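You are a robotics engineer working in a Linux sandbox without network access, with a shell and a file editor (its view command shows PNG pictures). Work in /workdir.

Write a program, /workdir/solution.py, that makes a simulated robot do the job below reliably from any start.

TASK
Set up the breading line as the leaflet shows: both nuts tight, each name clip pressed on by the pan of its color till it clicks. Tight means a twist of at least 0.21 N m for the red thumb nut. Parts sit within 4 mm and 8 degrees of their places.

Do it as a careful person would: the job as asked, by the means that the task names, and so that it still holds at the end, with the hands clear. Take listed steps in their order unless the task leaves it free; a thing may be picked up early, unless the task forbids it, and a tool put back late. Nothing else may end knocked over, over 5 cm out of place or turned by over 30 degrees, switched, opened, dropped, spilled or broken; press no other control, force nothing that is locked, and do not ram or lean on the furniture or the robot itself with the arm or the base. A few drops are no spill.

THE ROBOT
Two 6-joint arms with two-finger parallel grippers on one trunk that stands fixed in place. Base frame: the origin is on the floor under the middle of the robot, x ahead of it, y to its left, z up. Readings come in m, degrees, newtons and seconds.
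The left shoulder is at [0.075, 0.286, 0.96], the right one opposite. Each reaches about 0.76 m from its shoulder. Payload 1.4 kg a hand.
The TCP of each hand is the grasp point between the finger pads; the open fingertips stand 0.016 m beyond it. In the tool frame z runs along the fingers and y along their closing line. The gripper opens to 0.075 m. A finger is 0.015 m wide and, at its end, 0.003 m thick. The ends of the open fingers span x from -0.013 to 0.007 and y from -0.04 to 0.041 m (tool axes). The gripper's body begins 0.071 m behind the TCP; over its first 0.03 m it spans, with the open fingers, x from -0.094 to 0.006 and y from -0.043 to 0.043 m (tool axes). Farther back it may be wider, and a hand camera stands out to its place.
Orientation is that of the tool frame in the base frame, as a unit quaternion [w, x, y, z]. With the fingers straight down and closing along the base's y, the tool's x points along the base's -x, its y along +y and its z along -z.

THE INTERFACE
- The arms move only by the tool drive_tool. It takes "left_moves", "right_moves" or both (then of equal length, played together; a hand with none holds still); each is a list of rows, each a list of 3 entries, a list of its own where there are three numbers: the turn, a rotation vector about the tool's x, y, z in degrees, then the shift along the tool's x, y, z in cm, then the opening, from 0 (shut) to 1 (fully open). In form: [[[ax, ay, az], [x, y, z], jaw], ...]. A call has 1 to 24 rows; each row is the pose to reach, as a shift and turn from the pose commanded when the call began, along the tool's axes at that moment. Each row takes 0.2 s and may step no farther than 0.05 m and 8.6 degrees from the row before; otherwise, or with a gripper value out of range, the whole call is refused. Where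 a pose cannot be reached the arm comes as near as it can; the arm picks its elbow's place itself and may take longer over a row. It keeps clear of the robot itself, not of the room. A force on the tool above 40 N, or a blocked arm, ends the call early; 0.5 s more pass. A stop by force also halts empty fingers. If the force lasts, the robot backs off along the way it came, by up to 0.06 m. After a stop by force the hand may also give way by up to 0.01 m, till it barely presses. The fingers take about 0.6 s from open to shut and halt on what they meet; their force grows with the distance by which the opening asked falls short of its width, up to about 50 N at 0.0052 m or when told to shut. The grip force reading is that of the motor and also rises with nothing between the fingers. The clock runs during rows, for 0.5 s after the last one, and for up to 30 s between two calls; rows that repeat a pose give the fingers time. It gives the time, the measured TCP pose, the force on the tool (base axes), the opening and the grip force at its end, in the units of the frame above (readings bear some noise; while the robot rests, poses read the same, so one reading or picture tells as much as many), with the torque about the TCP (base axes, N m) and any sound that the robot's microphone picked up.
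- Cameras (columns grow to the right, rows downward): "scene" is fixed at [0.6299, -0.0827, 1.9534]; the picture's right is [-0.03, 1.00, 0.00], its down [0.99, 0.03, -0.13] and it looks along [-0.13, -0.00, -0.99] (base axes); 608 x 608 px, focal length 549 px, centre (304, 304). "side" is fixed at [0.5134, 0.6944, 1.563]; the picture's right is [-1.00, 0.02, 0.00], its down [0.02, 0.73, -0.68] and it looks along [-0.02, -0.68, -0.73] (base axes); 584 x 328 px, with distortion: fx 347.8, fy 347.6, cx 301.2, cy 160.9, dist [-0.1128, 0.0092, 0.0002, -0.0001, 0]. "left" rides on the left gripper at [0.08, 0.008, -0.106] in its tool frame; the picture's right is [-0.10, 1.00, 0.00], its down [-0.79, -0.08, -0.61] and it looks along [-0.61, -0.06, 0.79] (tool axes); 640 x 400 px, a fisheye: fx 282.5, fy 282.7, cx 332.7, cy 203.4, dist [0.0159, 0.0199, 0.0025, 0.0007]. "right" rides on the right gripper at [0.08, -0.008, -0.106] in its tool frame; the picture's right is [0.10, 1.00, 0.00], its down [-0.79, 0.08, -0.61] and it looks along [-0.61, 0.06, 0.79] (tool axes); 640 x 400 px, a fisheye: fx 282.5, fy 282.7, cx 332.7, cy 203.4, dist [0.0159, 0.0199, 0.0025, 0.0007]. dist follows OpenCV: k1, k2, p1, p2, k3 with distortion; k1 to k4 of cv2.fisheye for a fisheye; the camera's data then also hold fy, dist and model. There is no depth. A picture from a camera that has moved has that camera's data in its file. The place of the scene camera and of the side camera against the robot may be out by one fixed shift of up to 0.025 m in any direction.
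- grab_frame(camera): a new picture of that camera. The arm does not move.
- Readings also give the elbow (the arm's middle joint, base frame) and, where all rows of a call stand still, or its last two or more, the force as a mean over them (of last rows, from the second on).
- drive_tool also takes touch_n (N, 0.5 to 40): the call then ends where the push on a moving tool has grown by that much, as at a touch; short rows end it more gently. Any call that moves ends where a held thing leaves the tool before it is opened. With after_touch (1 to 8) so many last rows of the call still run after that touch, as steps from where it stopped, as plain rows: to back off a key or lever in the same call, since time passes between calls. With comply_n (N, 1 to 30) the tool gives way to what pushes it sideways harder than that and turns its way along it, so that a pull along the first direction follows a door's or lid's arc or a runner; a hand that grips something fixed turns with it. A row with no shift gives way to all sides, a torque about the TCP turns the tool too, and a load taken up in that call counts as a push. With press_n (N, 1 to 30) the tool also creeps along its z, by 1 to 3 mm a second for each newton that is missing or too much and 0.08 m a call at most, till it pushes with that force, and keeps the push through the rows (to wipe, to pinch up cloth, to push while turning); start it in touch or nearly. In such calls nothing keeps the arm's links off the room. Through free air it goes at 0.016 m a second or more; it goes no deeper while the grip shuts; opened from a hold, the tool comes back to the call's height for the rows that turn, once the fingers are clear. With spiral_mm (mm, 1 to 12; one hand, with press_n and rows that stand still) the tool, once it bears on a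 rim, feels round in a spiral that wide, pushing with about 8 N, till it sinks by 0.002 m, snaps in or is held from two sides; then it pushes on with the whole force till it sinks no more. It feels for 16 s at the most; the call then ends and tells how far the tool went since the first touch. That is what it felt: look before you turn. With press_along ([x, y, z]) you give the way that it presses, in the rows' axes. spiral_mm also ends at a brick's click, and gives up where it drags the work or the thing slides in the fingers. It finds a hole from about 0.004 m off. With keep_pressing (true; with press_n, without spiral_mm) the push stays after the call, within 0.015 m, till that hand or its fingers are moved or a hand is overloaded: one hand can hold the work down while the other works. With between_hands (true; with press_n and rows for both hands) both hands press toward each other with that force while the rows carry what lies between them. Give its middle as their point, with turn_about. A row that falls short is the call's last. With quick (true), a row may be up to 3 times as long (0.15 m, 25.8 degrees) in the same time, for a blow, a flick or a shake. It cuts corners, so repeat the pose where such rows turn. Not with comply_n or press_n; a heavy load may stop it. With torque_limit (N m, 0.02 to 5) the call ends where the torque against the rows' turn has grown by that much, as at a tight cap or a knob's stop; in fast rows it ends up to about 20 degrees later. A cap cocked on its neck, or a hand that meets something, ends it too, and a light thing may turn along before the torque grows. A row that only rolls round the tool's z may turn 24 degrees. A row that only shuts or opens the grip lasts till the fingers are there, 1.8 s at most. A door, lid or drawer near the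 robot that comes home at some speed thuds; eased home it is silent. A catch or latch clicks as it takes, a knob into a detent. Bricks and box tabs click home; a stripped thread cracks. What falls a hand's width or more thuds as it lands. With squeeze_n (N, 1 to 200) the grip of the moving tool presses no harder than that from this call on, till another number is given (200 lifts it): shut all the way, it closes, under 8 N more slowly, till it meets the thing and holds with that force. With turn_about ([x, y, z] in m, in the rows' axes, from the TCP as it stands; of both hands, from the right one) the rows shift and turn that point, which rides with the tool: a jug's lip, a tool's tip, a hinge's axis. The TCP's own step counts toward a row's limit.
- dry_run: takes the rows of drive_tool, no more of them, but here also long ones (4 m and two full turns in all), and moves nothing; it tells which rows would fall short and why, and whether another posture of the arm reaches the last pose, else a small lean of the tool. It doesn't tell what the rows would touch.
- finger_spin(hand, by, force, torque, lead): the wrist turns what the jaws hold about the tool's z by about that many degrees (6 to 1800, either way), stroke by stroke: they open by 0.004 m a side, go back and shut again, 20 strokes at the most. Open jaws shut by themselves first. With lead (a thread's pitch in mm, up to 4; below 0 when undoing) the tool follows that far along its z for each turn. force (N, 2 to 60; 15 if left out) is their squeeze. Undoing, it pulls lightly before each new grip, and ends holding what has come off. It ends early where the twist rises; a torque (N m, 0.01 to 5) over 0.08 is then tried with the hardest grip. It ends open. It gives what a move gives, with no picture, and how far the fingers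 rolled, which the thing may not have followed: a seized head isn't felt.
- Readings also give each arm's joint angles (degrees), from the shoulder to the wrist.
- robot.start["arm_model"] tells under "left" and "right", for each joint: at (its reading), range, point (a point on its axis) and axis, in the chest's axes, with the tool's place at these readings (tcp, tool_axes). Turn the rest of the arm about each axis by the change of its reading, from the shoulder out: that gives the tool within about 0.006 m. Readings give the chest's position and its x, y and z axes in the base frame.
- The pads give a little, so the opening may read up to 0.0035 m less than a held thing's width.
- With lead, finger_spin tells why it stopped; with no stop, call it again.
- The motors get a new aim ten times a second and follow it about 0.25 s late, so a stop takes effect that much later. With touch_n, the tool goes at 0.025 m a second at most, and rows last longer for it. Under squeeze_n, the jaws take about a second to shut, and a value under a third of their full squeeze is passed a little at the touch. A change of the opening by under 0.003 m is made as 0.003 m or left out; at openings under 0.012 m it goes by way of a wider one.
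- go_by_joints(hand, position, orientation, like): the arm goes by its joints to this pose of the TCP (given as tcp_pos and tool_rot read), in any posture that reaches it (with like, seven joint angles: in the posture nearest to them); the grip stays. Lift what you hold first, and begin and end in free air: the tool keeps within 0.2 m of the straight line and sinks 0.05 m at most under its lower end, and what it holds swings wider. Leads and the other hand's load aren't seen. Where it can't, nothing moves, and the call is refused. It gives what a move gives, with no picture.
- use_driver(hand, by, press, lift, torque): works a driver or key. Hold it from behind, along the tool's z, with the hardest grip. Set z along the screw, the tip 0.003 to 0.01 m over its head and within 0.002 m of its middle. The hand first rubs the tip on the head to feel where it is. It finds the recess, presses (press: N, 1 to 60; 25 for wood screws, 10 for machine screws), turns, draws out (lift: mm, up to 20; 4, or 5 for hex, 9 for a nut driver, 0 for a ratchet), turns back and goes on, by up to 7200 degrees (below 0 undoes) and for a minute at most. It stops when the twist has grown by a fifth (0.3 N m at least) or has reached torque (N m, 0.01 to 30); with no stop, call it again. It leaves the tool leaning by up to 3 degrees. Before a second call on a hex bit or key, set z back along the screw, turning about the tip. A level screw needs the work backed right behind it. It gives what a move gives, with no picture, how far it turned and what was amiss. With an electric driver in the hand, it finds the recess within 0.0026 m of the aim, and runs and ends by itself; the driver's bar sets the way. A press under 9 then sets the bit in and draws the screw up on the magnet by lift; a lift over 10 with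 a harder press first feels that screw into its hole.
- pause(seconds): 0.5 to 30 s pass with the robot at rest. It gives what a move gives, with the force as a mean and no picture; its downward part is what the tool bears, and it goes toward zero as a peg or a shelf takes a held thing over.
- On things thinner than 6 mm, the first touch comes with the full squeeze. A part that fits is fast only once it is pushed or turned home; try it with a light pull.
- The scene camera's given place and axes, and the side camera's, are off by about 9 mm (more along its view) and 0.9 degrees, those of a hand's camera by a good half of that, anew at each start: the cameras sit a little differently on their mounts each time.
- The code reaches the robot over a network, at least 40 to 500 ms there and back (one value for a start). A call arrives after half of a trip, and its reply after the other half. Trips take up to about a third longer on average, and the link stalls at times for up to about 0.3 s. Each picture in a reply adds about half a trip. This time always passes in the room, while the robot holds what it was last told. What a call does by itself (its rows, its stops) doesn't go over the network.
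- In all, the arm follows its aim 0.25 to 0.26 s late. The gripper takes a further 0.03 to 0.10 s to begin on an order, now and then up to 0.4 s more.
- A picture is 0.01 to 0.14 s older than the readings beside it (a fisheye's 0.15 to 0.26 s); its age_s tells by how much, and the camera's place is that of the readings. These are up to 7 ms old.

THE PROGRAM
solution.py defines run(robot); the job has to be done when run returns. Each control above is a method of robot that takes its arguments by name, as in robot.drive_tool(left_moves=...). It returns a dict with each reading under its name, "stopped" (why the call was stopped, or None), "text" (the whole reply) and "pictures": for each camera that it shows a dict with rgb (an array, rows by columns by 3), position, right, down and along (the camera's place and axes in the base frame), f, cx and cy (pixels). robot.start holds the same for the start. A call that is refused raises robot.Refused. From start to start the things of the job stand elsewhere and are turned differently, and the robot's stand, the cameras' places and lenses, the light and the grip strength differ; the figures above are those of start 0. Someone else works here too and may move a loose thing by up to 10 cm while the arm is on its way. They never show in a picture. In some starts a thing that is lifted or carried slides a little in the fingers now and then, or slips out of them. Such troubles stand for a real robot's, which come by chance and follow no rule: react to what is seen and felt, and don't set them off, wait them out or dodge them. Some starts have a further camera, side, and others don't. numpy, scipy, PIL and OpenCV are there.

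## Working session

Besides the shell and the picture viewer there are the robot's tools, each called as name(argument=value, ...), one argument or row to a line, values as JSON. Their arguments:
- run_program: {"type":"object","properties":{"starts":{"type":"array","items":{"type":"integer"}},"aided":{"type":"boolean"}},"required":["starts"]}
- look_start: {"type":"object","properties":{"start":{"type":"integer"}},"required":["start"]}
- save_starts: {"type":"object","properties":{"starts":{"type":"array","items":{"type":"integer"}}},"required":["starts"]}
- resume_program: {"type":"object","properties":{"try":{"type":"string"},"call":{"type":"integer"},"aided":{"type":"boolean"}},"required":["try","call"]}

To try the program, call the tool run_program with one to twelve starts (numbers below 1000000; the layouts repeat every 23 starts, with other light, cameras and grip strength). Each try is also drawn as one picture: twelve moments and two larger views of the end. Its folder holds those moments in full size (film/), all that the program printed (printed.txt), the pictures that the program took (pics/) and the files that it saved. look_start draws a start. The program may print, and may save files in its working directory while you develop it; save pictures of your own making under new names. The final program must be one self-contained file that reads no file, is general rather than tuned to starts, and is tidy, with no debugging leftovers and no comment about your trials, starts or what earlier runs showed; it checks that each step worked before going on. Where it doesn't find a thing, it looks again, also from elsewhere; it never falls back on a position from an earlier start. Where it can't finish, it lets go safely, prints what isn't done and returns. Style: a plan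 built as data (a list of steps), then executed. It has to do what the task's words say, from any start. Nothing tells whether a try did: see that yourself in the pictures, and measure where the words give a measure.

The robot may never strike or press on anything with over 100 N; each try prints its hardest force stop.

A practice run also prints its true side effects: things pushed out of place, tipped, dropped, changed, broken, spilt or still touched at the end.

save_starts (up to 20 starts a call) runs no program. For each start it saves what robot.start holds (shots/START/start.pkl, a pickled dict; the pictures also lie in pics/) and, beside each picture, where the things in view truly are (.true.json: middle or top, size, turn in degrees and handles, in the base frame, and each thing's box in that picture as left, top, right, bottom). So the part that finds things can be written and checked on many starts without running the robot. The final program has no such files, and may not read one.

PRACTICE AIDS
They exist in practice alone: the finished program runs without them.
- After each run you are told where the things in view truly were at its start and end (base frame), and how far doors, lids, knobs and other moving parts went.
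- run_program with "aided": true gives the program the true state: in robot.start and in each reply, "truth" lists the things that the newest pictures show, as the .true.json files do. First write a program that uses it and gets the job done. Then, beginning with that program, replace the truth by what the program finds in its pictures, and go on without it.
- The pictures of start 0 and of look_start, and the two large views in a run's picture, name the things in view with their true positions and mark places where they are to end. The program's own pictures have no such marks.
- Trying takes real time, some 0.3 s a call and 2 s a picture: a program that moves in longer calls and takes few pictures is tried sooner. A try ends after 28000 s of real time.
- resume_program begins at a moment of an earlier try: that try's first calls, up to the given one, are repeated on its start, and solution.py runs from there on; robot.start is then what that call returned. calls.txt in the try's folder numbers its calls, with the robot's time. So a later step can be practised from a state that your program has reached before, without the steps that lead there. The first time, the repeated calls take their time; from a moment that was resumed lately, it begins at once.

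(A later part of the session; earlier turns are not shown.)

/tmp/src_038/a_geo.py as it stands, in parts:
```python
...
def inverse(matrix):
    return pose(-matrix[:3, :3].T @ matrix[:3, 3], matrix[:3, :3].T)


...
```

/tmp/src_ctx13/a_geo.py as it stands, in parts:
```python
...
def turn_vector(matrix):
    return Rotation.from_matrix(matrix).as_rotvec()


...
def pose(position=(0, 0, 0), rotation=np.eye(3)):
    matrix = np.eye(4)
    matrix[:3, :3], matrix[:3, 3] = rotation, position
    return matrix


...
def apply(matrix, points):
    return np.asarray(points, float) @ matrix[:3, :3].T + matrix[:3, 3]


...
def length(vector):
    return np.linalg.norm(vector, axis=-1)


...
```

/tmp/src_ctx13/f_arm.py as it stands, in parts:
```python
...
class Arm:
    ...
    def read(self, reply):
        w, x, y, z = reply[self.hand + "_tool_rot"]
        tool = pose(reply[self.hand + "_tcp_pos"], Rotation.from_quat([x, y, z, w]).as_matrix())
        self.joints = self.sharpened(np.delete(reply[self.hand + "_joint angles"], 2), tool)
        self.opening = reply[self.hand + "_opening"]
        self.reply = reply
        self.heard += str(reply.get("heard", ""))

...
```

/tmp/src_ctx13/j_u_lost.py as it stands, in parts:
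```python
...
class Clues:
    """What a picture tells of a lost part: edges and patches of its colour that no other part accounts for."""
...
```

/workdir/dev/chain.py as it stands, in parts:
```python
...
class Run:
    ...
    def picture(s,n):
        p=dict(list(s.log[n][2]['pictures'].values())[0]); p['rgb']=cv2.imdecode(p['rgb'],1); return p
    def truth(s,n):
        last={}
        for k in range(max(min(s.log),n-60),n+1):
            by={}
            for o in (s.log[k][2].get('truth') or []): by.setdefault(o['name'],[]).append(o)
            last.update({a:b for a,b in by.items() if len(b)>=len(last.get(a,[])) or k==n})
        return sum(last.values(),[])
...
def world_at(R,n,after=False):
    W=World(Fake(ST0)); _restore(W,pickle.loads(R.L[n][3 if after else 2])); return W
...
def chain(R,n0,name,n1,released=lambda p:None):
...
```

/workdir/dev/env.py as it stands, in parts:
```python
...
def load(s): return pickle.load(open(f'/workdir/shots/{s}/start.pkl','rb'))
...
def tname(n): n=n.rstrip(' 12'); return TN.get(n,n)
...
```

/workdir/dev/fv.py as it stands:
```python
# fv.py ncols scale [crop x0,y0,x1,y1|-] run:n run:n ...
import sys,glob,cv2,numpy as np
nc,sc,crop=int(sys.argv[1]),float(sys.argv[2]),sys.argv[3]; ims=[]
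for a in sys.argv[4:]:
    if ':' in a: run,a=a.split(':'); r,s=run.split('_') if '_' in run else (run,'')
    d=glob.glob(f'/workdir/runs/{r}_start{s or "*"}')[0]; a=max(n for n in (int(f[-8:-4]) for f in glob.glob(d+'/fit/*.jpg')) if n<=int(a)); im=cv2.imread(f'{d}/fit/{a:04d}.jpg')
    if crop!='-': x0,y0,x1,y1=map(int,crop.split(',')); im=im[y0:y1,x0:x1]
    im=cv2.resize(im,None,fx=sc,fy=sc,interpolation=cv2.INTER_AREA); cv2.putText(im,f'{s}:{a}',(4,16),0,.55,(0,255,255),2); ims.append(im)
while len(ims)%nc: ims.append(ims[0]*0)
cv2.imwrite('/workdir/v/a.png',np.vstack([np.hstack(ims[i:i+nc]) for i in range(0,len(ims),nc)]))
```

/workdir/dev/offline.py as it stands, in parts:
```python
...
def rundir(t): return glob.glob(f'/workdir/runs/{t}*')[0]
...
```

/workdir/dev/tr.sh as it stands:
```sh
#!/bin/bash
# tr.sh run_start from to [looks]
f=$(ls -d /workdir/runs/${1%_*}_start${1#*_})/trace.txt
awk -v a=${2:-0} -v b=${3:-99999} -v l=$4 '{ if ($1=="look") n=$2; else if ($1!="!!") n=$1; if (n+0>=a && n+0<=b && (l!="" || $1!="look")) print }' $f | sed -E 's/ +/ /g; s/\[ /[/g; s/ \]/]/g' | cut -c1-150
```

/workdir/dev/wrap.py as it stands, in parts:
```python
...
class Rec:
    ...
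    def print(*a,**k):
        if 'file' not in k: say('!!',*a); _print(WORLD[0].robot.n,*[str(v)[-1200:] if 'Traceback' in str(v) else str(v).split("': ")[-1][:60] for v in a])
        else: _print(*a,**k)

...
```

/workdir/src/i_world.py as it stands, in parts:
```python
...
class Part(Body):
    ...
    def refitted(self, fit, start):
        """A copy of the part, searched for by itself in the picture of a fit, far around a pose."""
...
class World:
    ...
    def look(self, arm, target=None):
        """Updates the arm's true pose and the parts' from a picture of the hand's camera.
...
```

resume_program(
  try="045_start146",
  call=180,
  aided=true,
)

```text
start 146: the program ran to its end; ended at 450 s after 17 calls; force stops 0; side effects: bl frame is still touched; picture: runs/049_start146/film.png
truly, at the start (base frame, m): breading frame middle [0.657, -0.027, 0.778], turned -79.0 degrees; white breading pan middle [0.534, 0.299, 0.765], turned -2.0 degrees; yellow breading pan middle [0.698, 0.358, 0.765], turned 40.0 degrees; orange breading pan middle [0.401, 0.332, 0.765], turned -170.0 degrees; sifting grid middle [0.778, -0.411, 0.761], turned 77.0 degrees; draining grid middle [0.58, -0.356, 0.761], turned 11.0 degrees; drip bridge middle [0.424, -0.406, 0.755], turned 61.0 degrees; drip bridge middle [0.569, -0.488, 0.755], turned 88.0 degrees; fork cup middle [0.67, -0.302, 0.782], turned -174.0 degrees; splash guard middle [0.459, -0.028, 0.777], turned -93.0 degrees; starch name clip middle [0.383, -0.036, 0.747], turned 87.0 degrees; egg name clip middle [0.396, 0.045, 0.747], turned -88.0 degrees; crumbs name clip middle [0.36, -0.161, 0.747], turned -82.0 degrees; red thumb nut middle [0.424, 0.174, 0.748], turned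 -88.0 degrees; red thumb nut middle [0.438, -0.262, 0.748], turned 103.0 degrees
truly, at the end (base frame, m): breading frame middle [0.539, -0.046, 0.778], turned -82.0 degrees; white breading pan middle [0.534, 0.299, 0.765], turned -2.0 degrees; yellow breading pan middle [0.698, 0.358, 0.765], turned 40.0 degrees; orange breading pan middle [0.401, 0.332, 0.765], turned -170.0 degrees; sifting grid middle [0.778, -0.411, 0.761], turned 77.0 degrees; draining grid middle [0.58, -0.356, 0.761], turned 11.0 degrees; drip bridge middle [0.424, -0.406, 0.755], turned 61.0 degrees; drip bridge middle [0.569, -0.488, 0.755], turned 88.0 degrees; fork cup middle [0.67, -0.302, 0.782], turned -174.0 degrees; splash guard middle [0.486, -0.077, 0.835], turned 9.0 degrees; starch name clip middle [0.499, -0.39, 0.747], turned -30.0 degrees; egg name clip middle [0.37, 0.186, 0.747], turned -120.0 degrees; crumbs name clip middle [0.392, -0.479, 0.747], turned 150.0 degrees; red thumb nut middle [0.424, 0.174, 0.748], turned -88.0 degrees; red thumb nut middle [0.462, -0.336, 0.748], turned 103.0 degrees
439.1 [([0.512, -0.071, 0.835], 14.0, 0), ([0.37, 0.186, 0.747], -120.0, 0)] [17.2, 5.4, 0.5]
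439.9 [([0.509, -0.072, 0.835], 13.0, 0), ([0.37, 0.186, 0.747], -120.0, 0)] [16.5, 6.1, 0.1]
440.7 [([0.506, -0.072, 0.836], 13.0, 0), ([0.37, 0.186, 0.747], -120.0, 0)] [17.2, 4.8, -0.5]
441.4 [([0.504, -0.072, 0.835], 12.0, 0), ([0.37, 0.186, 0.747], -120.0, 0)] [14.9, 5.6, -0.7]
442.2 [([0.504, -0.072, 0.835], 12.0, 0), ([0.37, 0.186, 0.747], -120.0, 0)] [16.3, 5.7, 0.0]
443.0 [([0.502, -0.073, 0.835], 12.0, 0), ([0.37, 0.186, 0.747], -120.0, 0)] [16.9, 4.9, -0.4]
443.8 [([0.499, -0.074, 0.835], 11.0, 0), ([0.37, 0.186, 0.747], -120.0, 0)] [17.5, 5.2, 0.9]
444.5 [([0.497, -0.074, 0.835], 11.0, 0), ([0.37, 0.186, 0.747], -120.0, 0)] [16.6, 5.1, 0.0]
445.3 [([0.494, -0.075, 0.835], 10.0, 0), ([0.37, 0.186, 0.747], -120.0, 0)] [17.3, 7.3, -0.1]
446.1 [([0.494, -0.075, 0.835], 10.0, 0), ([0.37, 0.186, 0.747], -120.0, 0)] [16.7, 5.3, 0.2]
446.9 [([0.492, -0.075, 0.835], 10.0, 0), ([0.37, 0.186, 0.747], -120.0, 0)] [17.4, 5.2, -0.1]
447.6 [([0.49, -0.076, 0.835], 10.0, 0), ([0.37, 0.186, 0.747], -120.0, 0)] [18.1, 6.8, -0.4]
448.4 [([0.488, -0.076, 0.835], 9.0, 0), ([0.37, 0.186, 0.747], -120.0, 0)] [16.3, 5.2, -0.5]
449.2 [([0.486, -0.077, 0.835], 9.0, 0), ([0.37, 0.186, 0.747], -120.0, 0)] [15.4, 6.2, -0.2]
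450.0 [([0.486, -0.077, 0.835], 9.0, 0), ([0.37, 0.186, 0.747], -120.0, 0)] [16.2, 6.5, 0.5]
```

```bash
cd /workdir; dev/tr.sh 045_143 205 300 l | cut -c1-140 | head -50; echo; dev/tr.sh 045_141 830 1000 | cut -c1-140 | head -50
```

```text
 look 225 [0.8 -0.4 0.3 0.3 -0.1 0.2] frame 0.61/519 frame 0.61/519
 225 585s tow_frame -> 0.445 0.086 -90.3 0.61 TRUE 0.444 0.082 -92
 look 229 [2.1 -0.3 -0.3 0.1 -0.6 -0.] frame 0.73/275 frame 0.73/275
 229 603s look_down_on -> 
 229 603s check_guard -> guard (527.2 52.6 z-0.8 yaw-89.3 tilt0.1) 0.83/173 TRUE(529 53 z0 yaw-89 tilt0)
 229 603s move guard right p35 h6 t0 cost 6.2 seat
 look 231 [0.4 0.5 -0.8 0.3 0.1 0.3] frame 0.72/98 guard 0.84/149
 look 233 [-0.1 -0.4 -0.4 0.2 0. 0.2] frame 0.73/85 guard 0.83/191
 look 235 [0.1 -0.1 -0.3 0.2 0. 0.2] frame 0.72/81 guard 0.81/194
 look 240 [0.5 0.5 -0.4 0.2 0.1 0.2] frame 0.75/84 guard 0.87/122
 240 631s pick -> open 3.4 off [0.1 0. 0.9 0.4 0.1 0.2] 0.87/122
 look 243 [3.7 3.2 -4.6 -0.7 0.1 -0.1] frame 0.74/479 guard 0.62/162
 look 249 [1. 1.2 -1.4 -0.5 -0.1 -0.3] frame 0.74/477 guard 0.62/163
 look 255 [0.7 0.5 -0.8 -0.4 -0.2 -0.3] frame 0.73/482 guard 0.53/163
 look 261 [0.9 -0.5 -0.2 -0.4 -0.2 -0.3] frame 0.74/483 guard 0.63/162
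 look 267 [0.9 -0.5 -0.3 -0.3 -0.1 -0.2] frame 0.74/480 guard 0.63/161
 267 691s close_in -> guard (5.4 112.1 z78.7 yaw-1.2 tilt13.6) 0.63/161 TRUE(7 106 z58 yaw-2 tilt14)
 look 270 [0.6 -0.5 -0. -0.1 -0.1 -0.2] frame 0.75/479 guard 0.64/160
 270 696s next_offset -> [3. 0.] after [0. 0. 19.7] TRUE(7 107 z58 yaw-2 tilt14)
 look 278 [0.3 -0.3 -0.7 -0.2 -0.1 -0.2] frame 0.74/485 guard 0.62/160
 look 284 [-0.3 -0.8 0.3 -0.2 -0.1 -0.2] frame 0.75/485 guard 0.63/161
 look 290 [0.4 -0.5 -0.2 -0.2 -0.1 -0.2] frame 0.74/484 guard 0.64/161
 look 296 [0.2 -0.5 -0.2 -0.2 -0.1 -0.2] frame 0.74/486 guard 0.64/161
 296 751s close_in -> guard (8.9 111.7 z82.3 yaw-1.2 tilt14.4) 0.64/161 TRUE(10 106 z59 yaw-2 tilt16)
 look 299 [0.4 -0.5 0.3 0. -0.1 -0.1] frame 0.74/483 guard 0.63/160
 299 755s next_offset -> [-3. 0.] after [3. 0. 23.3] TRUE(10 106 z58 yaw-2 tilt16)

 831 1934s pick -> open 20.7 off [-0.6 -1.3 0.3 1.2 1.5 1.3] 0.38/828
!! Trouble in 'lay the grids in their pans': something is in the way of the left hand
 846 1970s recover 
!! something is in the way of the left hand
 857 1995s lay sifting grid (-279 -0 z23 yaw1 tilt0)
 858 1995s hunt sifting grid
 861 2005s look_down_on -> wh:0.88/127:0,0,0 ye:0.88/139:1,1,0 or:0.85/119:1,1,0 gu:0.82/74:1,0,0 dr:0.66/137:2,-0,0 nu:0.00/0:1,7,1 nu:0.84
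 861 2005s lay sifting grid (-279 -7 z23 yaw-2 tilt0)
 861 2005s hunt -> sifting grid (-279 -7 z23 yaw-2 tilt0) TRUE(-278 -4 z21 yaw177 tilt0)
 862 2013s recover -> 0.82 0.85 0.84 0.86 0.81 0.85 0.61
 862 2013s move sifting grid left p10 h0 t0 cost 0.6 seat
 873 2033s pick -> open 3.0 off [0.2 0.1 0.2 -0.5 -0. -0.1] 0.77/412
 879 2046s close_in -> sifting grid (-103.9 1.0 z65.0 yaw-0.2 tilt0.2) 0.75/413 TRUE(-104 5 z63 yaw179 tilt0)
 888 2061s let_go sifting grid (-104.1 0.2 z16.7 yaw-0.2 tilt0.8) 0.80/195 TRUE(-104 4 z15 yaw179 tilt1)
 892 2067s let_go -> sifting grid (-104.1 1.1 z15.2 yaw-0.4 tilt0.3) 0.75/343 TRUE(-104 4 z15 yaw179 tilt0)
 892 2067s move bridge 2 right p10 h0 t0 cost 0.5 seat
 904 2095s pick -> open 3.0 off [0.1 -0.4 0.1 0.8 0.5 0.3] 0.64/113
 911 2110s close_in -> bridge 2 (52.0 0.3 z63.7 yaw-180.0 tilt0.6) 0.73/112 TRUE(51 -1 z62 yaw-180 tilt2)
 916 2117s let_go bridge 2 (52.7 0.2 z52.5 yaw-179.5 tilt0.3) 0.77/112 TRUE(52 -1 z51 yaw-180 tilt1)
 920 2122s let_go -> bridge 2 (52.6 0.3 z50.0 yaw-179.5 tilt0.0) 0.70/124 TRUE(52 -1 z50 yaw-180 tilt0)
 920 2122s move bridge 1 right p10 h0 t0 cost 0.7 seat
 930 2142s pick -> open 3.0 off [0.2 0.6 -0.6 -0.3 0.3 0.3] 0.64/112
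 931 2148s DROP bridge 1 (89 53 z164 yaw-38 tilt1)
!! Trouble in 'set the drip bridges over the joints': dropped bridge 1
 933 2150s recover 
 937 2161s lay bridge 1 (89 54 z16 yaw-38 tilt0)
 938 2161s hunt bridge 1
 942 2171s look_down_on -> wh:0.90/178:1,1,0 ye:0.85/144:1,1,0 or:0.84/149:1,1,0 gu:0.76/170:1,-0,0 si:0.72/345:2,0,0 dr:0.70/297:2,-0,0 br:
 942 2171s lay bridge 1 (112 11 z53 yaw-17 tilt23)
 944 2180s look_down_on -> wh:0.91/188:1,1,0 ye:0.84/150:0,1,0 or:0.83/148:0,1,0 gu:0.83/161:1,-0,0 si:0.70/416:2,0,0 dr:0.69/381:2,-0,0 br:
 944 2180s lay bridge 1 (113 12 z58 yaw-17 tilt19)
 944 2180s lay bridge 1 (114 13 z54 yaw-17 tilt25)
 944 2180s hunt -> bridge 1 (114 13 z54 yaw-17 tilt25) TRUE(114 18 z39 yaw166 tilt157)
 944 2180s move bridge 1 right p10 h1 t0 cost 6.8 spot 0.46 -0.49 0.74
!! Trouble in 'set the drip bridges over the joints': the fingers did not close on the bridge 1
 953 2210s recover 
 957 2222s lay bridge 1 (116 17 z15 yaw-17 tilt0)
 958 2222s hunt bridge 1
 961 2230s look_down_on -> wh:0.90/167:1,0,0 ye:0.85/134:1,1,1 or:0.84/145:1,1,0 gu:0.78/160:1,0,0 si:0.68/306:2,0,0 dr:0.71/276:2,-0,0 br:0
 961 2230s lay bridge 1 (113 12 z53 yaw-15 tilt23)
 963 2241s look_down_on -> wh:0.90/190:1,0,0 ye:0.84/152:1,1,0 or:0.82/148:0,1,0 gu:0.84/162:1,0,0 si:0.70/426:2,0,0 dr:0.68/402:2,-0,0 br:0
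 963 2241s lay bridge 1 (114 12 z54 yaw-17 tilt23)
 963 2241s lay bridge 1 (114 13 z51 yaw-16 tilt25)
 963 2241s hunt -> bridge 1 (114 13 z51 yaw-16 tilt25) TRUE(114 18 z39 yaw166 tilt157)
 963 2241s move bridge 1 right p-12 h0 t0 cost 7.8 spot 0.35 -0.40 0.74
!! Trouble in 'set the drip bridges over the joints': the fingers did not close on the bridge 1
 972 2267s recover 
 976 2278s lay bridge 1 (117 19 z15 yaw-18 tilt0)
 977 2278s hunt bridge 1
 980 2287s look_down_on -> wh:0.90/167:1,0,0 ye:0.85/135:1,1,0 or:0.83/146:0,1,0 gu:0.78/160:1,0,0 si:0.67/307:2,0,0 dr:0.70/278:2,-1,0 br:0
```

```bash
cd /workdir; export OMP_NUM_THREADS=1 OPENBLAS_NUM_THREADS=1; cat > dev/t_143.py <<'E'
exec(open('/workdir/dev/chain.py').read().split("if __name__")[0])
R=Run('045_start143')
for n in (240,243,249,255,267):
    W=world_at(R,n,True); a=W.arms[1]; g=W.parts['guard']; at=inverse(W.frame.pose)@g.pose
    print(n,at[:3,3]/MM,turn_vector(at[:3,:3])/DEG,'q',a.joints,'bias',a.bias,'slip',g6(gap(inverse(g.in_hand),GUARD.grasps[6*28+6])))
st,log=pickle.load(open(rundir('045_start143')+'/log.pkl','rb'))
for l in log:
    if l[0]=='note' and l[1][0]=='follow' and 240<l[1][2]<256: print(l[1][2],'goal',l[1][4],'got',l[1][5],R.log[l[1][2]][2]['right_ft_force'])
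print(JOINT_RANGE.T)
E
python dev/t_143.py;  python dev/fv.py 2 0.5 - 045_143:243 045_143:255
```

```text
240 [529.26  50.25  13.59] [ -0.06   0.68 -89.69] q [-25.26  21.65 122.55   8.07  77.09 -20.01] bias [-0.12 -0.5   0.02 -1.15 -0.42 -0.09] slip [  10.41    0.      0.85   -0.13    0.61 -179.82]
243 [  4.31 111.94  82.72] [13.06 -1.38 -1.19] q [ 29.22  55.86  45.07  54.63  68.09 -56.27] bias [ 0.14 -0.73 -0.05 -0.82 -0.76 -0.18] slip [   9.46    0.61    1.63   -0.12   -0.5  -179.53]
249 [  4.24 110.4   87.81] [13.5  -0.63 -1.52] q [ 29.12  54.36  47.75  53.03  67.27 -56.4 ] bias [ 0.78 -0.98 -0.08  1.81 -2.5  -0.27] slip [   8.88    0.64    0.91   -0.32   -0.74 -179.03]
255 [  2.18 110.    81.75] [14.68 -1.52 -1.22] q [ 29.82  54.26  49.27  51.61  68.3  -57.2 ] bias [ 0.84 -0.98  0.21  3.   -2.5  -0.85] slip [   8.47    0.72    0.33   -0.65   -1.07 -178.46]
267 [  5.44 112.07  78.73] [13.58 -0.34 -1.22] q [ 28.62  54.9   49.25  51.47  65.75 -57.81] bias [ 1.   -0.93  0.21  3.   -2.5  -0.93] slip [   8.26    0.61   -0.05   -1.27   -1.28 -178.11]
242 goal [ 29.8   55.37  45.01  55.42  67.35 -56.48] got [ 29.21  55.89  45.16  54.67  68.11 -56.29] [-6.4, -4.0, -4.2]
244 goal [ 29.45  53.77  49.05  53.1   66.15 -56.48] got [ 29.27  54.31  48.78  51.48  67.69 -56.4 ] [4.7, 1.4, -1.0]
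245 goal [ 29.27  54.31  48.09  53.82  65.75 -56.59] got [ 29.24  54.31  48.43  52.13  67.59 -56.48] [0.1, -0.3, -1.9]
246 goal [ 29.24  54.31  48.43  53.48  65.62 -56.48] got [ 29.08  54.28  47.9   53.01  67.29 -56.48] [-4.6, -2.3, -3.1]
247 goal [ 29.57  54.28  47.9   54.03  66.46 -56.48] got [ 29.1   54.28  47.9   53.02  67.3  -56.51] [-0.7, 0.1, -2.2]
248 goal [ 29.57  54.28  47.9   54.04  66.46 -56.51] got [ 29.11  54.3   47.83  53.12  67.25 -56.4 ] [0.8, -0.4, -2.4]
250 goal [ 29.4   54.34  49.34  52.77  65.62 -57.04] got [ 29.36  54.32  49.05  51.37  67.21 -56.68] [4.4, 1.6, -1.8]
251 goal [ 30.03  54.32  49.05  53.09  67.21 -57.1 ] got [ 29.89  54.33  48.63  51.95  68.44 -56.79] [1.9, -0.3, -2.9]
252 goal [ 29.89  54.33  49.07  53.1   66.87 -57.21] got [ 29.88  54.3   48.65  51.98  68.43 -56.8 ] [2.8, 0.1, -2.7]
253 goal [ 29.88  54.3   49.13  53.05  66.84 -57.21] got [ 29.84  54.29  49.3   51.6   68.33 -56.92] [4.4, 0.5, -2.6]
254 goal [ 29.84  54.29  49.3   52.89  66.72 -57.2 ] got [ 29.82  54.27  49.3   51.6   68.33 -57.21] [6.0, 1.3, -1.4]
[[-148.  -88.    2.  -88.    2. -118.]
 [ 173.  118.  175.   88.  178.  118.]]
```

View /workdir/v/a.png

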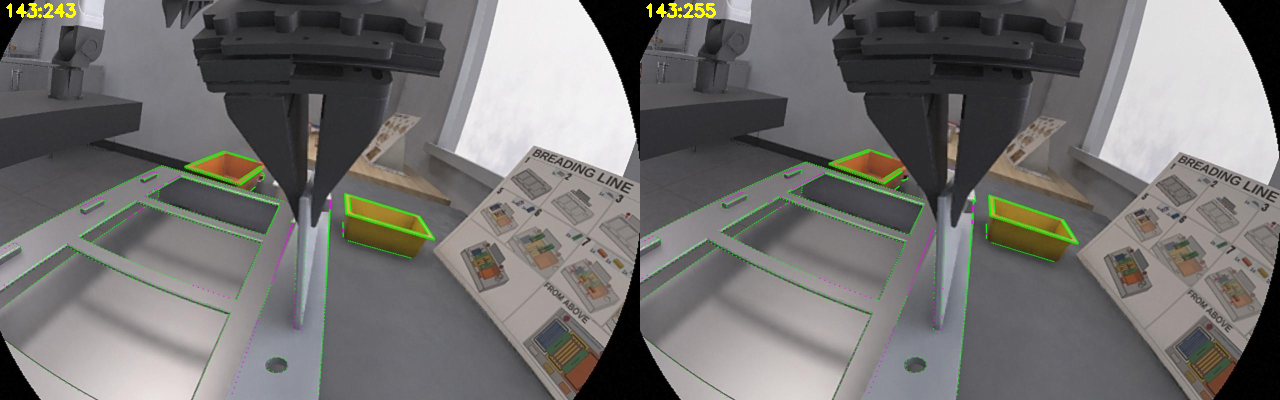

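```bash
cd /workdir; export OMP_NUM_THREADS=1 OPENBLAS_NUM_THREADS=1; cat > dev/t_piv.py <<'E'
exec(open('/workdir/dev/chain.py').read().split("if __name__")[0])
def go(R,n):
    W=world_at(R,n); a=[a for a in W.arms if a.hand==R.L[n][1]][0]; p=a.load
    W.robot.next={'pictures':{a.hand:R.picture(n)}}; fit=W.look(a,W.frame); t=p.refitted(fit,p.pose)
    at=inverse(W.frame.pose); T=[o for o in R.truth(n) if o['name']==tname(p.name)]; o=min(T,key=lambda o:length(np.array(o['centre'][:2])-p.pose[:2,3]))
    low=lambda q:(apply(q.pose,q.shape.points)[:,2].min()-o['foot_top_z'][0])/MM
    return p,t,'%s %d %s %.2f/%d -> %.2f/%d low %.0f -> %.0f'%(R.t[-3:],n,p.name,p.agreement,p.seen,t.agreement,t.seen,low(p),low(t)),g6(gap(t.pose,p.pose))
R=Run('045_start143')
for n in (243,249,255): print(*go(R,n)[2:])
for d in sorted(glob.glob('/workdir/runs/04[245]_start*')):
    try: R=Run(d.split('/')[-1])
    except Exception: continue
    ks=sorted(R.L)
    for l in R.trace:
        if ' pick ->' in l:
            n=[k for k in ks if k>int(l.split()[0])][:1]
            if not n or not pickle.loads(R.L[n[0]][2])['arms'][R.L[n[0]][1]]['load'] in ('guard','white pan','yellow pan','orange pan'): continue
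            try: p,t,s,g=go(R,n[0])
            except Exception as e: continue
            if t.agreement>p.agreement+.04 or abs(float(s.split()[-3]))>6: print(s,g,flush=True)
E
timeout 550 python dev/t_piv.py; cat /tmp/surv3.txt | grep -v "\[\]" | cut -c1-200
```

```text
143 243 guard 0.62/162 -> 0.70/158 low 15 -> 0 [ 0.96 -4.51 -4.01 -4.39  0.12 -1.13]
143 249 guard 0.62/163 -> 0.71/158 low 16 -> 1 [ 1.44 -4.3  -4.69 -4.56  0.06 -1.36]
143 255 guard 0.53/163 -> 0.70/159 low 16 -> 0 [ 2.07 -3.47 -5.13 -4.26 -0.19 -1.55]
117 79 guard 0.65/124 -> 0.75/122 low 9 -> 1 [-1.97 -0.21 -2.68 -0.22  2.31  0.  ]
117 907 yellow pan 0.62/175 -> 0.72/100 low 4 -> -13 [-1.21 -4.3  -8.11 -0.65  7.11 -4.42]
121 930 yellow pan 0.73/123 -> 0.75/123 low 12 -> 13 [-0.64 -0.58  1.38 -0.02 -1.75 -0.17]
123 221 guard 0.59/168 -> 0.63/168 low 9 -> 13 [-1.22  3.12  7.44 -1.47  0.28 -0.32]
127 132 guard 0.45/169 -> 0.49/171 low 2 -> 0 [ 2.99  0.27  0.03 -0.21 -0.75 -0.05]
131 861 yellow pan 0.62/253 -> 0.64/247 low 8 -> 8 [-0.4   0.44 -0.03  0.08  0.09  0.87]
134 189 guard 0.23/138 -> 0.54/133 low -1 -> 3 [-6.22 -6.27  3.91  0.72  4.86 -0.92]
141 205 guard 0.59/129 -> 0.64/170 low 2 -> 1 [ 0.07 -1.31  0.5  -0.43 -0.11  0.01]
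143 243 guard 0.62/162 -> 0.70/158 low 15 -> 0 [ 0.96 -4.51 -4.01 -4.39  0.12 -1.13]
200 [('orange pan', 347, 56, 0.16), ('guard', 176, 74, 0.32), ('nut 2', 19, 0, 0.19), ('crumbs clip', 428, 37, 0.47)]
201 [('orange pan', 39, 89, 0.26), ('guard', 183, 69, 0.36), ('nut 2', 739, 0, 0.0)]
203 [('guard', 1, 0, 0.48), ('starch clip', 137, 62, 0.53)]
205 [('orange pan', 41, 87, 0.43), ('guard', 794, 87, 0.44)]
210 [('nut 2', 229, 0, 0.36)]
211 [('egg clip', 0, 4, 0.46), ('starch clip', 129, 14, 0.52)]
212 [('egg clip', 33, 83, 0.3)]
216 [('bridge 2', 41, 54, 0.26), ('egg clip', 21, 0, 0.49)]
217 [('guard', 48, 1, 0.5), ('nut 2', 397, 0, 0.0), ('crumbs clip', 29, 0, 0.38)]
218 [('egg clip', 474, 44, 0.26)]
219 [('crumbs clip', 22, 1, 0.49)]
220 [('guard', 281, 65, 0.41), ('egg clip', 22, 26, 0.36)]
221 [('orange pan', 34, 0, 0.48), ('guard', 774, 65, 0.42), ('nut 2', 0, 0, 0.21)]
224 [('guard', 64, 0, 0.48), ('nut 2', 0, 0, 0.24)]
225 [('guard', 164, 74, 0.33), ('egg clip', 10, 36, 0.43), ('starch clip', 234, 2, 0.51)]
226 [('guard', 1, 0, 0.48), ('egg clip', 20, 5, 0.52)]
228 [('orange pan', 34, 86, 0.43)]
229 [('egg clip', 3, 12, 0.52)]
230 [('egg clip', 22, 86, 0.37), ('crumbs clip', 19, 1, 0.4), ('starch clip', 230, 40, 0.42)]
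231 [('orange pan', 1, 0, 0.32)]
232 [('orange pan', 1, 0, 0.41)]
234 [('orange pan', 1, 0, 0.38), ('starch clip', 450, 67, 0.5)]
235 [('bridge 2', 435, 87, 0.21)]
```

```bash
cd /workdir; export OMP_NUM_THREADS=1 OPENBLAS_NUM_THREADS=1; tail -22 /tmp/surv3.txt | cut -c1-100 | tr '\n' ';'; for r in 045_141 045_143 045_145 045_146 045_147 045_148; do dev/tr.sh $r 0 9999 l | grep -B3 "hunt ->" | grep -E "hunt ->" | cut -c1-110; done; cat > dev/t_h1.py <<'E'
exec(open('/workdir/dev/chain.py').read().split("if __name__")[0])
for s in (141,143,145,146,147,148):
    R=Run('045_start%d'%s); ks=sorted(R.L)
    for l in R.trace:
        if 'hunt ->' in l:
            n=int(l.split()[0]); name=l.split('-> ')[1].split(' (')[0]; nx=[k for k in ks if k>n][:1]
            if nx:
                p=pickle.loads(R.L[nx[0]][2])['parts'][name]; a=pickle.loads(R.L[nx[0]][3])['parts'][name]
                W=world_at(R,n); arm=[a for a in W.arms if a.hand==R.L[n][1]][0]; W.robot.next={'pictures':{arm.hand:R.picture(n)}}; fit=W.look(arm,W.frame); q=W.parts[name]; q.pose=p['pose']; q.askew=p['askew']; Clues(fit,q); t=q.refitted(fit,q.pose)
                print(s,n,name,p['askew'],'%.2f/%d'%(t.agreement,t.seen))
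E
python dev/t_h1.py
```

```text
238 [];239 [];042_start117 [];042_start120 [];042_start121 [];042_start123 [];042_start124 [];042_start126 [];042_start127 [];042_start128 [];042_start130 [];042_start131 [];042_start133 [];042_start134 [];044_start140 [];044_start141 [];044_start142 [];044_start143 [];044_start145 [];044_start146 [];045_start147 [];045_start148 []; 438 924s hunt -> white pan (-245 72 z26 yaw-147 tilt0) TRUE(-240 74 z30 yaw32 tilt7)
 463 986s hunt -> white pan (-219 129 z27 yaw-178 tilt0) TRUE(-218 129 z25 yaw2 tilt0)
 523 1159s hunt -> orange pan (79 -12 z84 yaw-179 tilt3) TRUE(79 -12 z83 yaw0 tilt0)
 628 1426s hunt -> yellow pan (-112 4 z87 yaw1 tilt24) TRUE(-112 6 z85 yaw-179 tilt24)
 716 1627s hunt -> draining grid (-3 7 z22 yaw1 tilt0) TRUE(-4 3 z36 yaw-179 tilt0)
 813 1877s hunt -> sifting grid (-91 8 z72 yaw91 tilt68) TRUE(-92 17 z65 yaw-49 tilt31)
 861 2005s hunt -> sifting grid (-279 -7 z23 yaw-2 tilt0) TRUE(-278 -4 z21 yaw177 tilt0)
 944 2180s hunt -> bridge 1 (114 13 z54 yaw-17 tilt25) TRUE(114 18 z39 yaw166 tilt157)
 963 2241s hunt -> bridge 1 (114 13 z51 yaw-16 tilt25) TRUE(114 18 z39 yaw166 tilt157)
 982 2296s hunt -> bridge 1 (114 12 z53 yaw-16 tilt26) TRUE(114 18 z39 yaw166 tilt157)
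1014 2386s hunt -> bridge 1 (125 14 z15 yaw-14 tilt0) TRUE(111 14 z38 yaw165 tilt158)
 676 1556s hunt -> orange pan (-1 12 z84 yaw-6 tilt31) TRUE(-2 11 z83 yaw-6 tilt31)
 748 1741s hunt -> white pan (-161 41 z85 yaw-148 tilt0) TRUE(-162 39 z83 yaw32 tilt0)
 869 2046s hunt -> draining grid (51 44 z113 yaw161 tilt42) TRUE(51 43 z113 yaw161 tilt43)
 976 2323s hunt -> sifting grid (463 173 z24 yaw90 tilt0) TRUE(461 176 z21 yaw90 tilt0)
1060 2544s hunt -> bridge 2 (113 -6 z31 yaw180 tilt132) TRUE(115 -2 z27 yaw-177 tilt132)
1083 2653s hunt -> bridge 2 (113 -5 z31 yaw179 tilt132) TRUE(115 -2 z27 yaw-177 tilt132)
1111 2804s hunt -> bridge 2 (116 -7 z32 yaw-180 tilt135) TRUE(115 -2 z27 yaw-177 tilt132)
1129 2900s hunt -> bridge 2 (124 -5 z47 yaw-178 tilt19) TRUE(115 -2 z27 yaw-177 tilt132)
1178 3071s hunt -> bridge 2 (110 -7 z29 yaw178 tilt131) TRUE(111 -5 z27 yaw-179 tilt132)
1196 3162s hunt -> bridge 2 (111 -7 z29 yaw-0 tilt129) TRUE(111 -5 z27 yaw-179 tilt132)
1209 3220s hunt -> bridge 2 (109 -7 z29 yaw-1 tilt131) TRUE(111 -5 z27 yaw-179 tilt132)
 298 713s hunt -> nut 2 (242 21 z8 yaw91 tilt0) TRUE(242 20 z8 yaw114 tilt0)
 277 816s hunt -> guard (20 523 z264 yaw-12 tilt60) TRUE(-111 -251 z-657 yaw42 tilt0)
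 289 869s hunt -> guard (29 644 z306 yaw-5 tilt48) TRUE(-111 -251 z-657 yaw42 tilt0)
 146 410s hunt -> egg clip (-99 -191 z8 yaw-112 tilt0) TRUE(-98 -191 z7 yaw67 tilt0)
1101 2295s hunt -> nut 2 (-184 -6 z8 yaw89 tilt0) TRUE(-184 -7 z8 yaw63 tilt0)
1182 2495s hunt -> orange pan (105 1 z36 yaw180 tilt0) TRUE(104 2 z36 yaw0 tilt0)
1192 2538s hunt -> orange pan (104 0 z25 yaw180 tilt0) TRUE(104 2 z36 yaw0 tilt0)
1248 2700s hunt -> orange pan (105 1 z36 yaw180 tilt0) TRUE(104 1 z36 yaw0 tilt0)
1258 2741s hunt -> orange pan (104 0 z25 yaw-180 tilt0) TRUE(104 1 z36 yaw0 tilt0)
 41 171s hunt -> nut 1 (-152 230 z9 yaw-82 tilt0) TRUE(-152 230 z8 yaw36 tilt0)
141 438 white pan False 0.68/189
141 463 white pan False 0.87/194
141 523 orange pan True 0.74/203
141 628 yellow pan True 0.90/138
141 716 draining grid False 0.71/30
141 813 sifting grid True 0.56/346
141 861 sifting grid False 0.81/622
141 944 bridge 1 True 0.73/87
141 963 bridge 1 True 0.71/87
141 982 bridge 1 True 0.72/88
143 676 orange pan True 0.84/163
143 748 white pan True 0.86/173
143 869 draining grid True 0.67/290
143 976 sifting grid False 0.78/456
143 1060 bridge 2 False 0.00/0
143 1083 bridge 2 False 0.00/0
143 1111 bridge 2 False 0.00/0
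143 1129 bridge 2 True 0.52/65
143 1178 bridge 2 False 0.00/0
143 1196 bridge 2 False 0.00/0
146 277 guard False 0.00/0
146 289 guard False 0.00/0
147 146 egg clip False 0.75/34
147 1101 nut 2 False 0.77/26
147 1182 orange pan False 0.57/16
147 1192 orange pan False 0.58/24
147 1248 orange pan False 0.66/16
147 1258 orange pan False 0.57/25
148 41 nut 1 False 0.73/27
```

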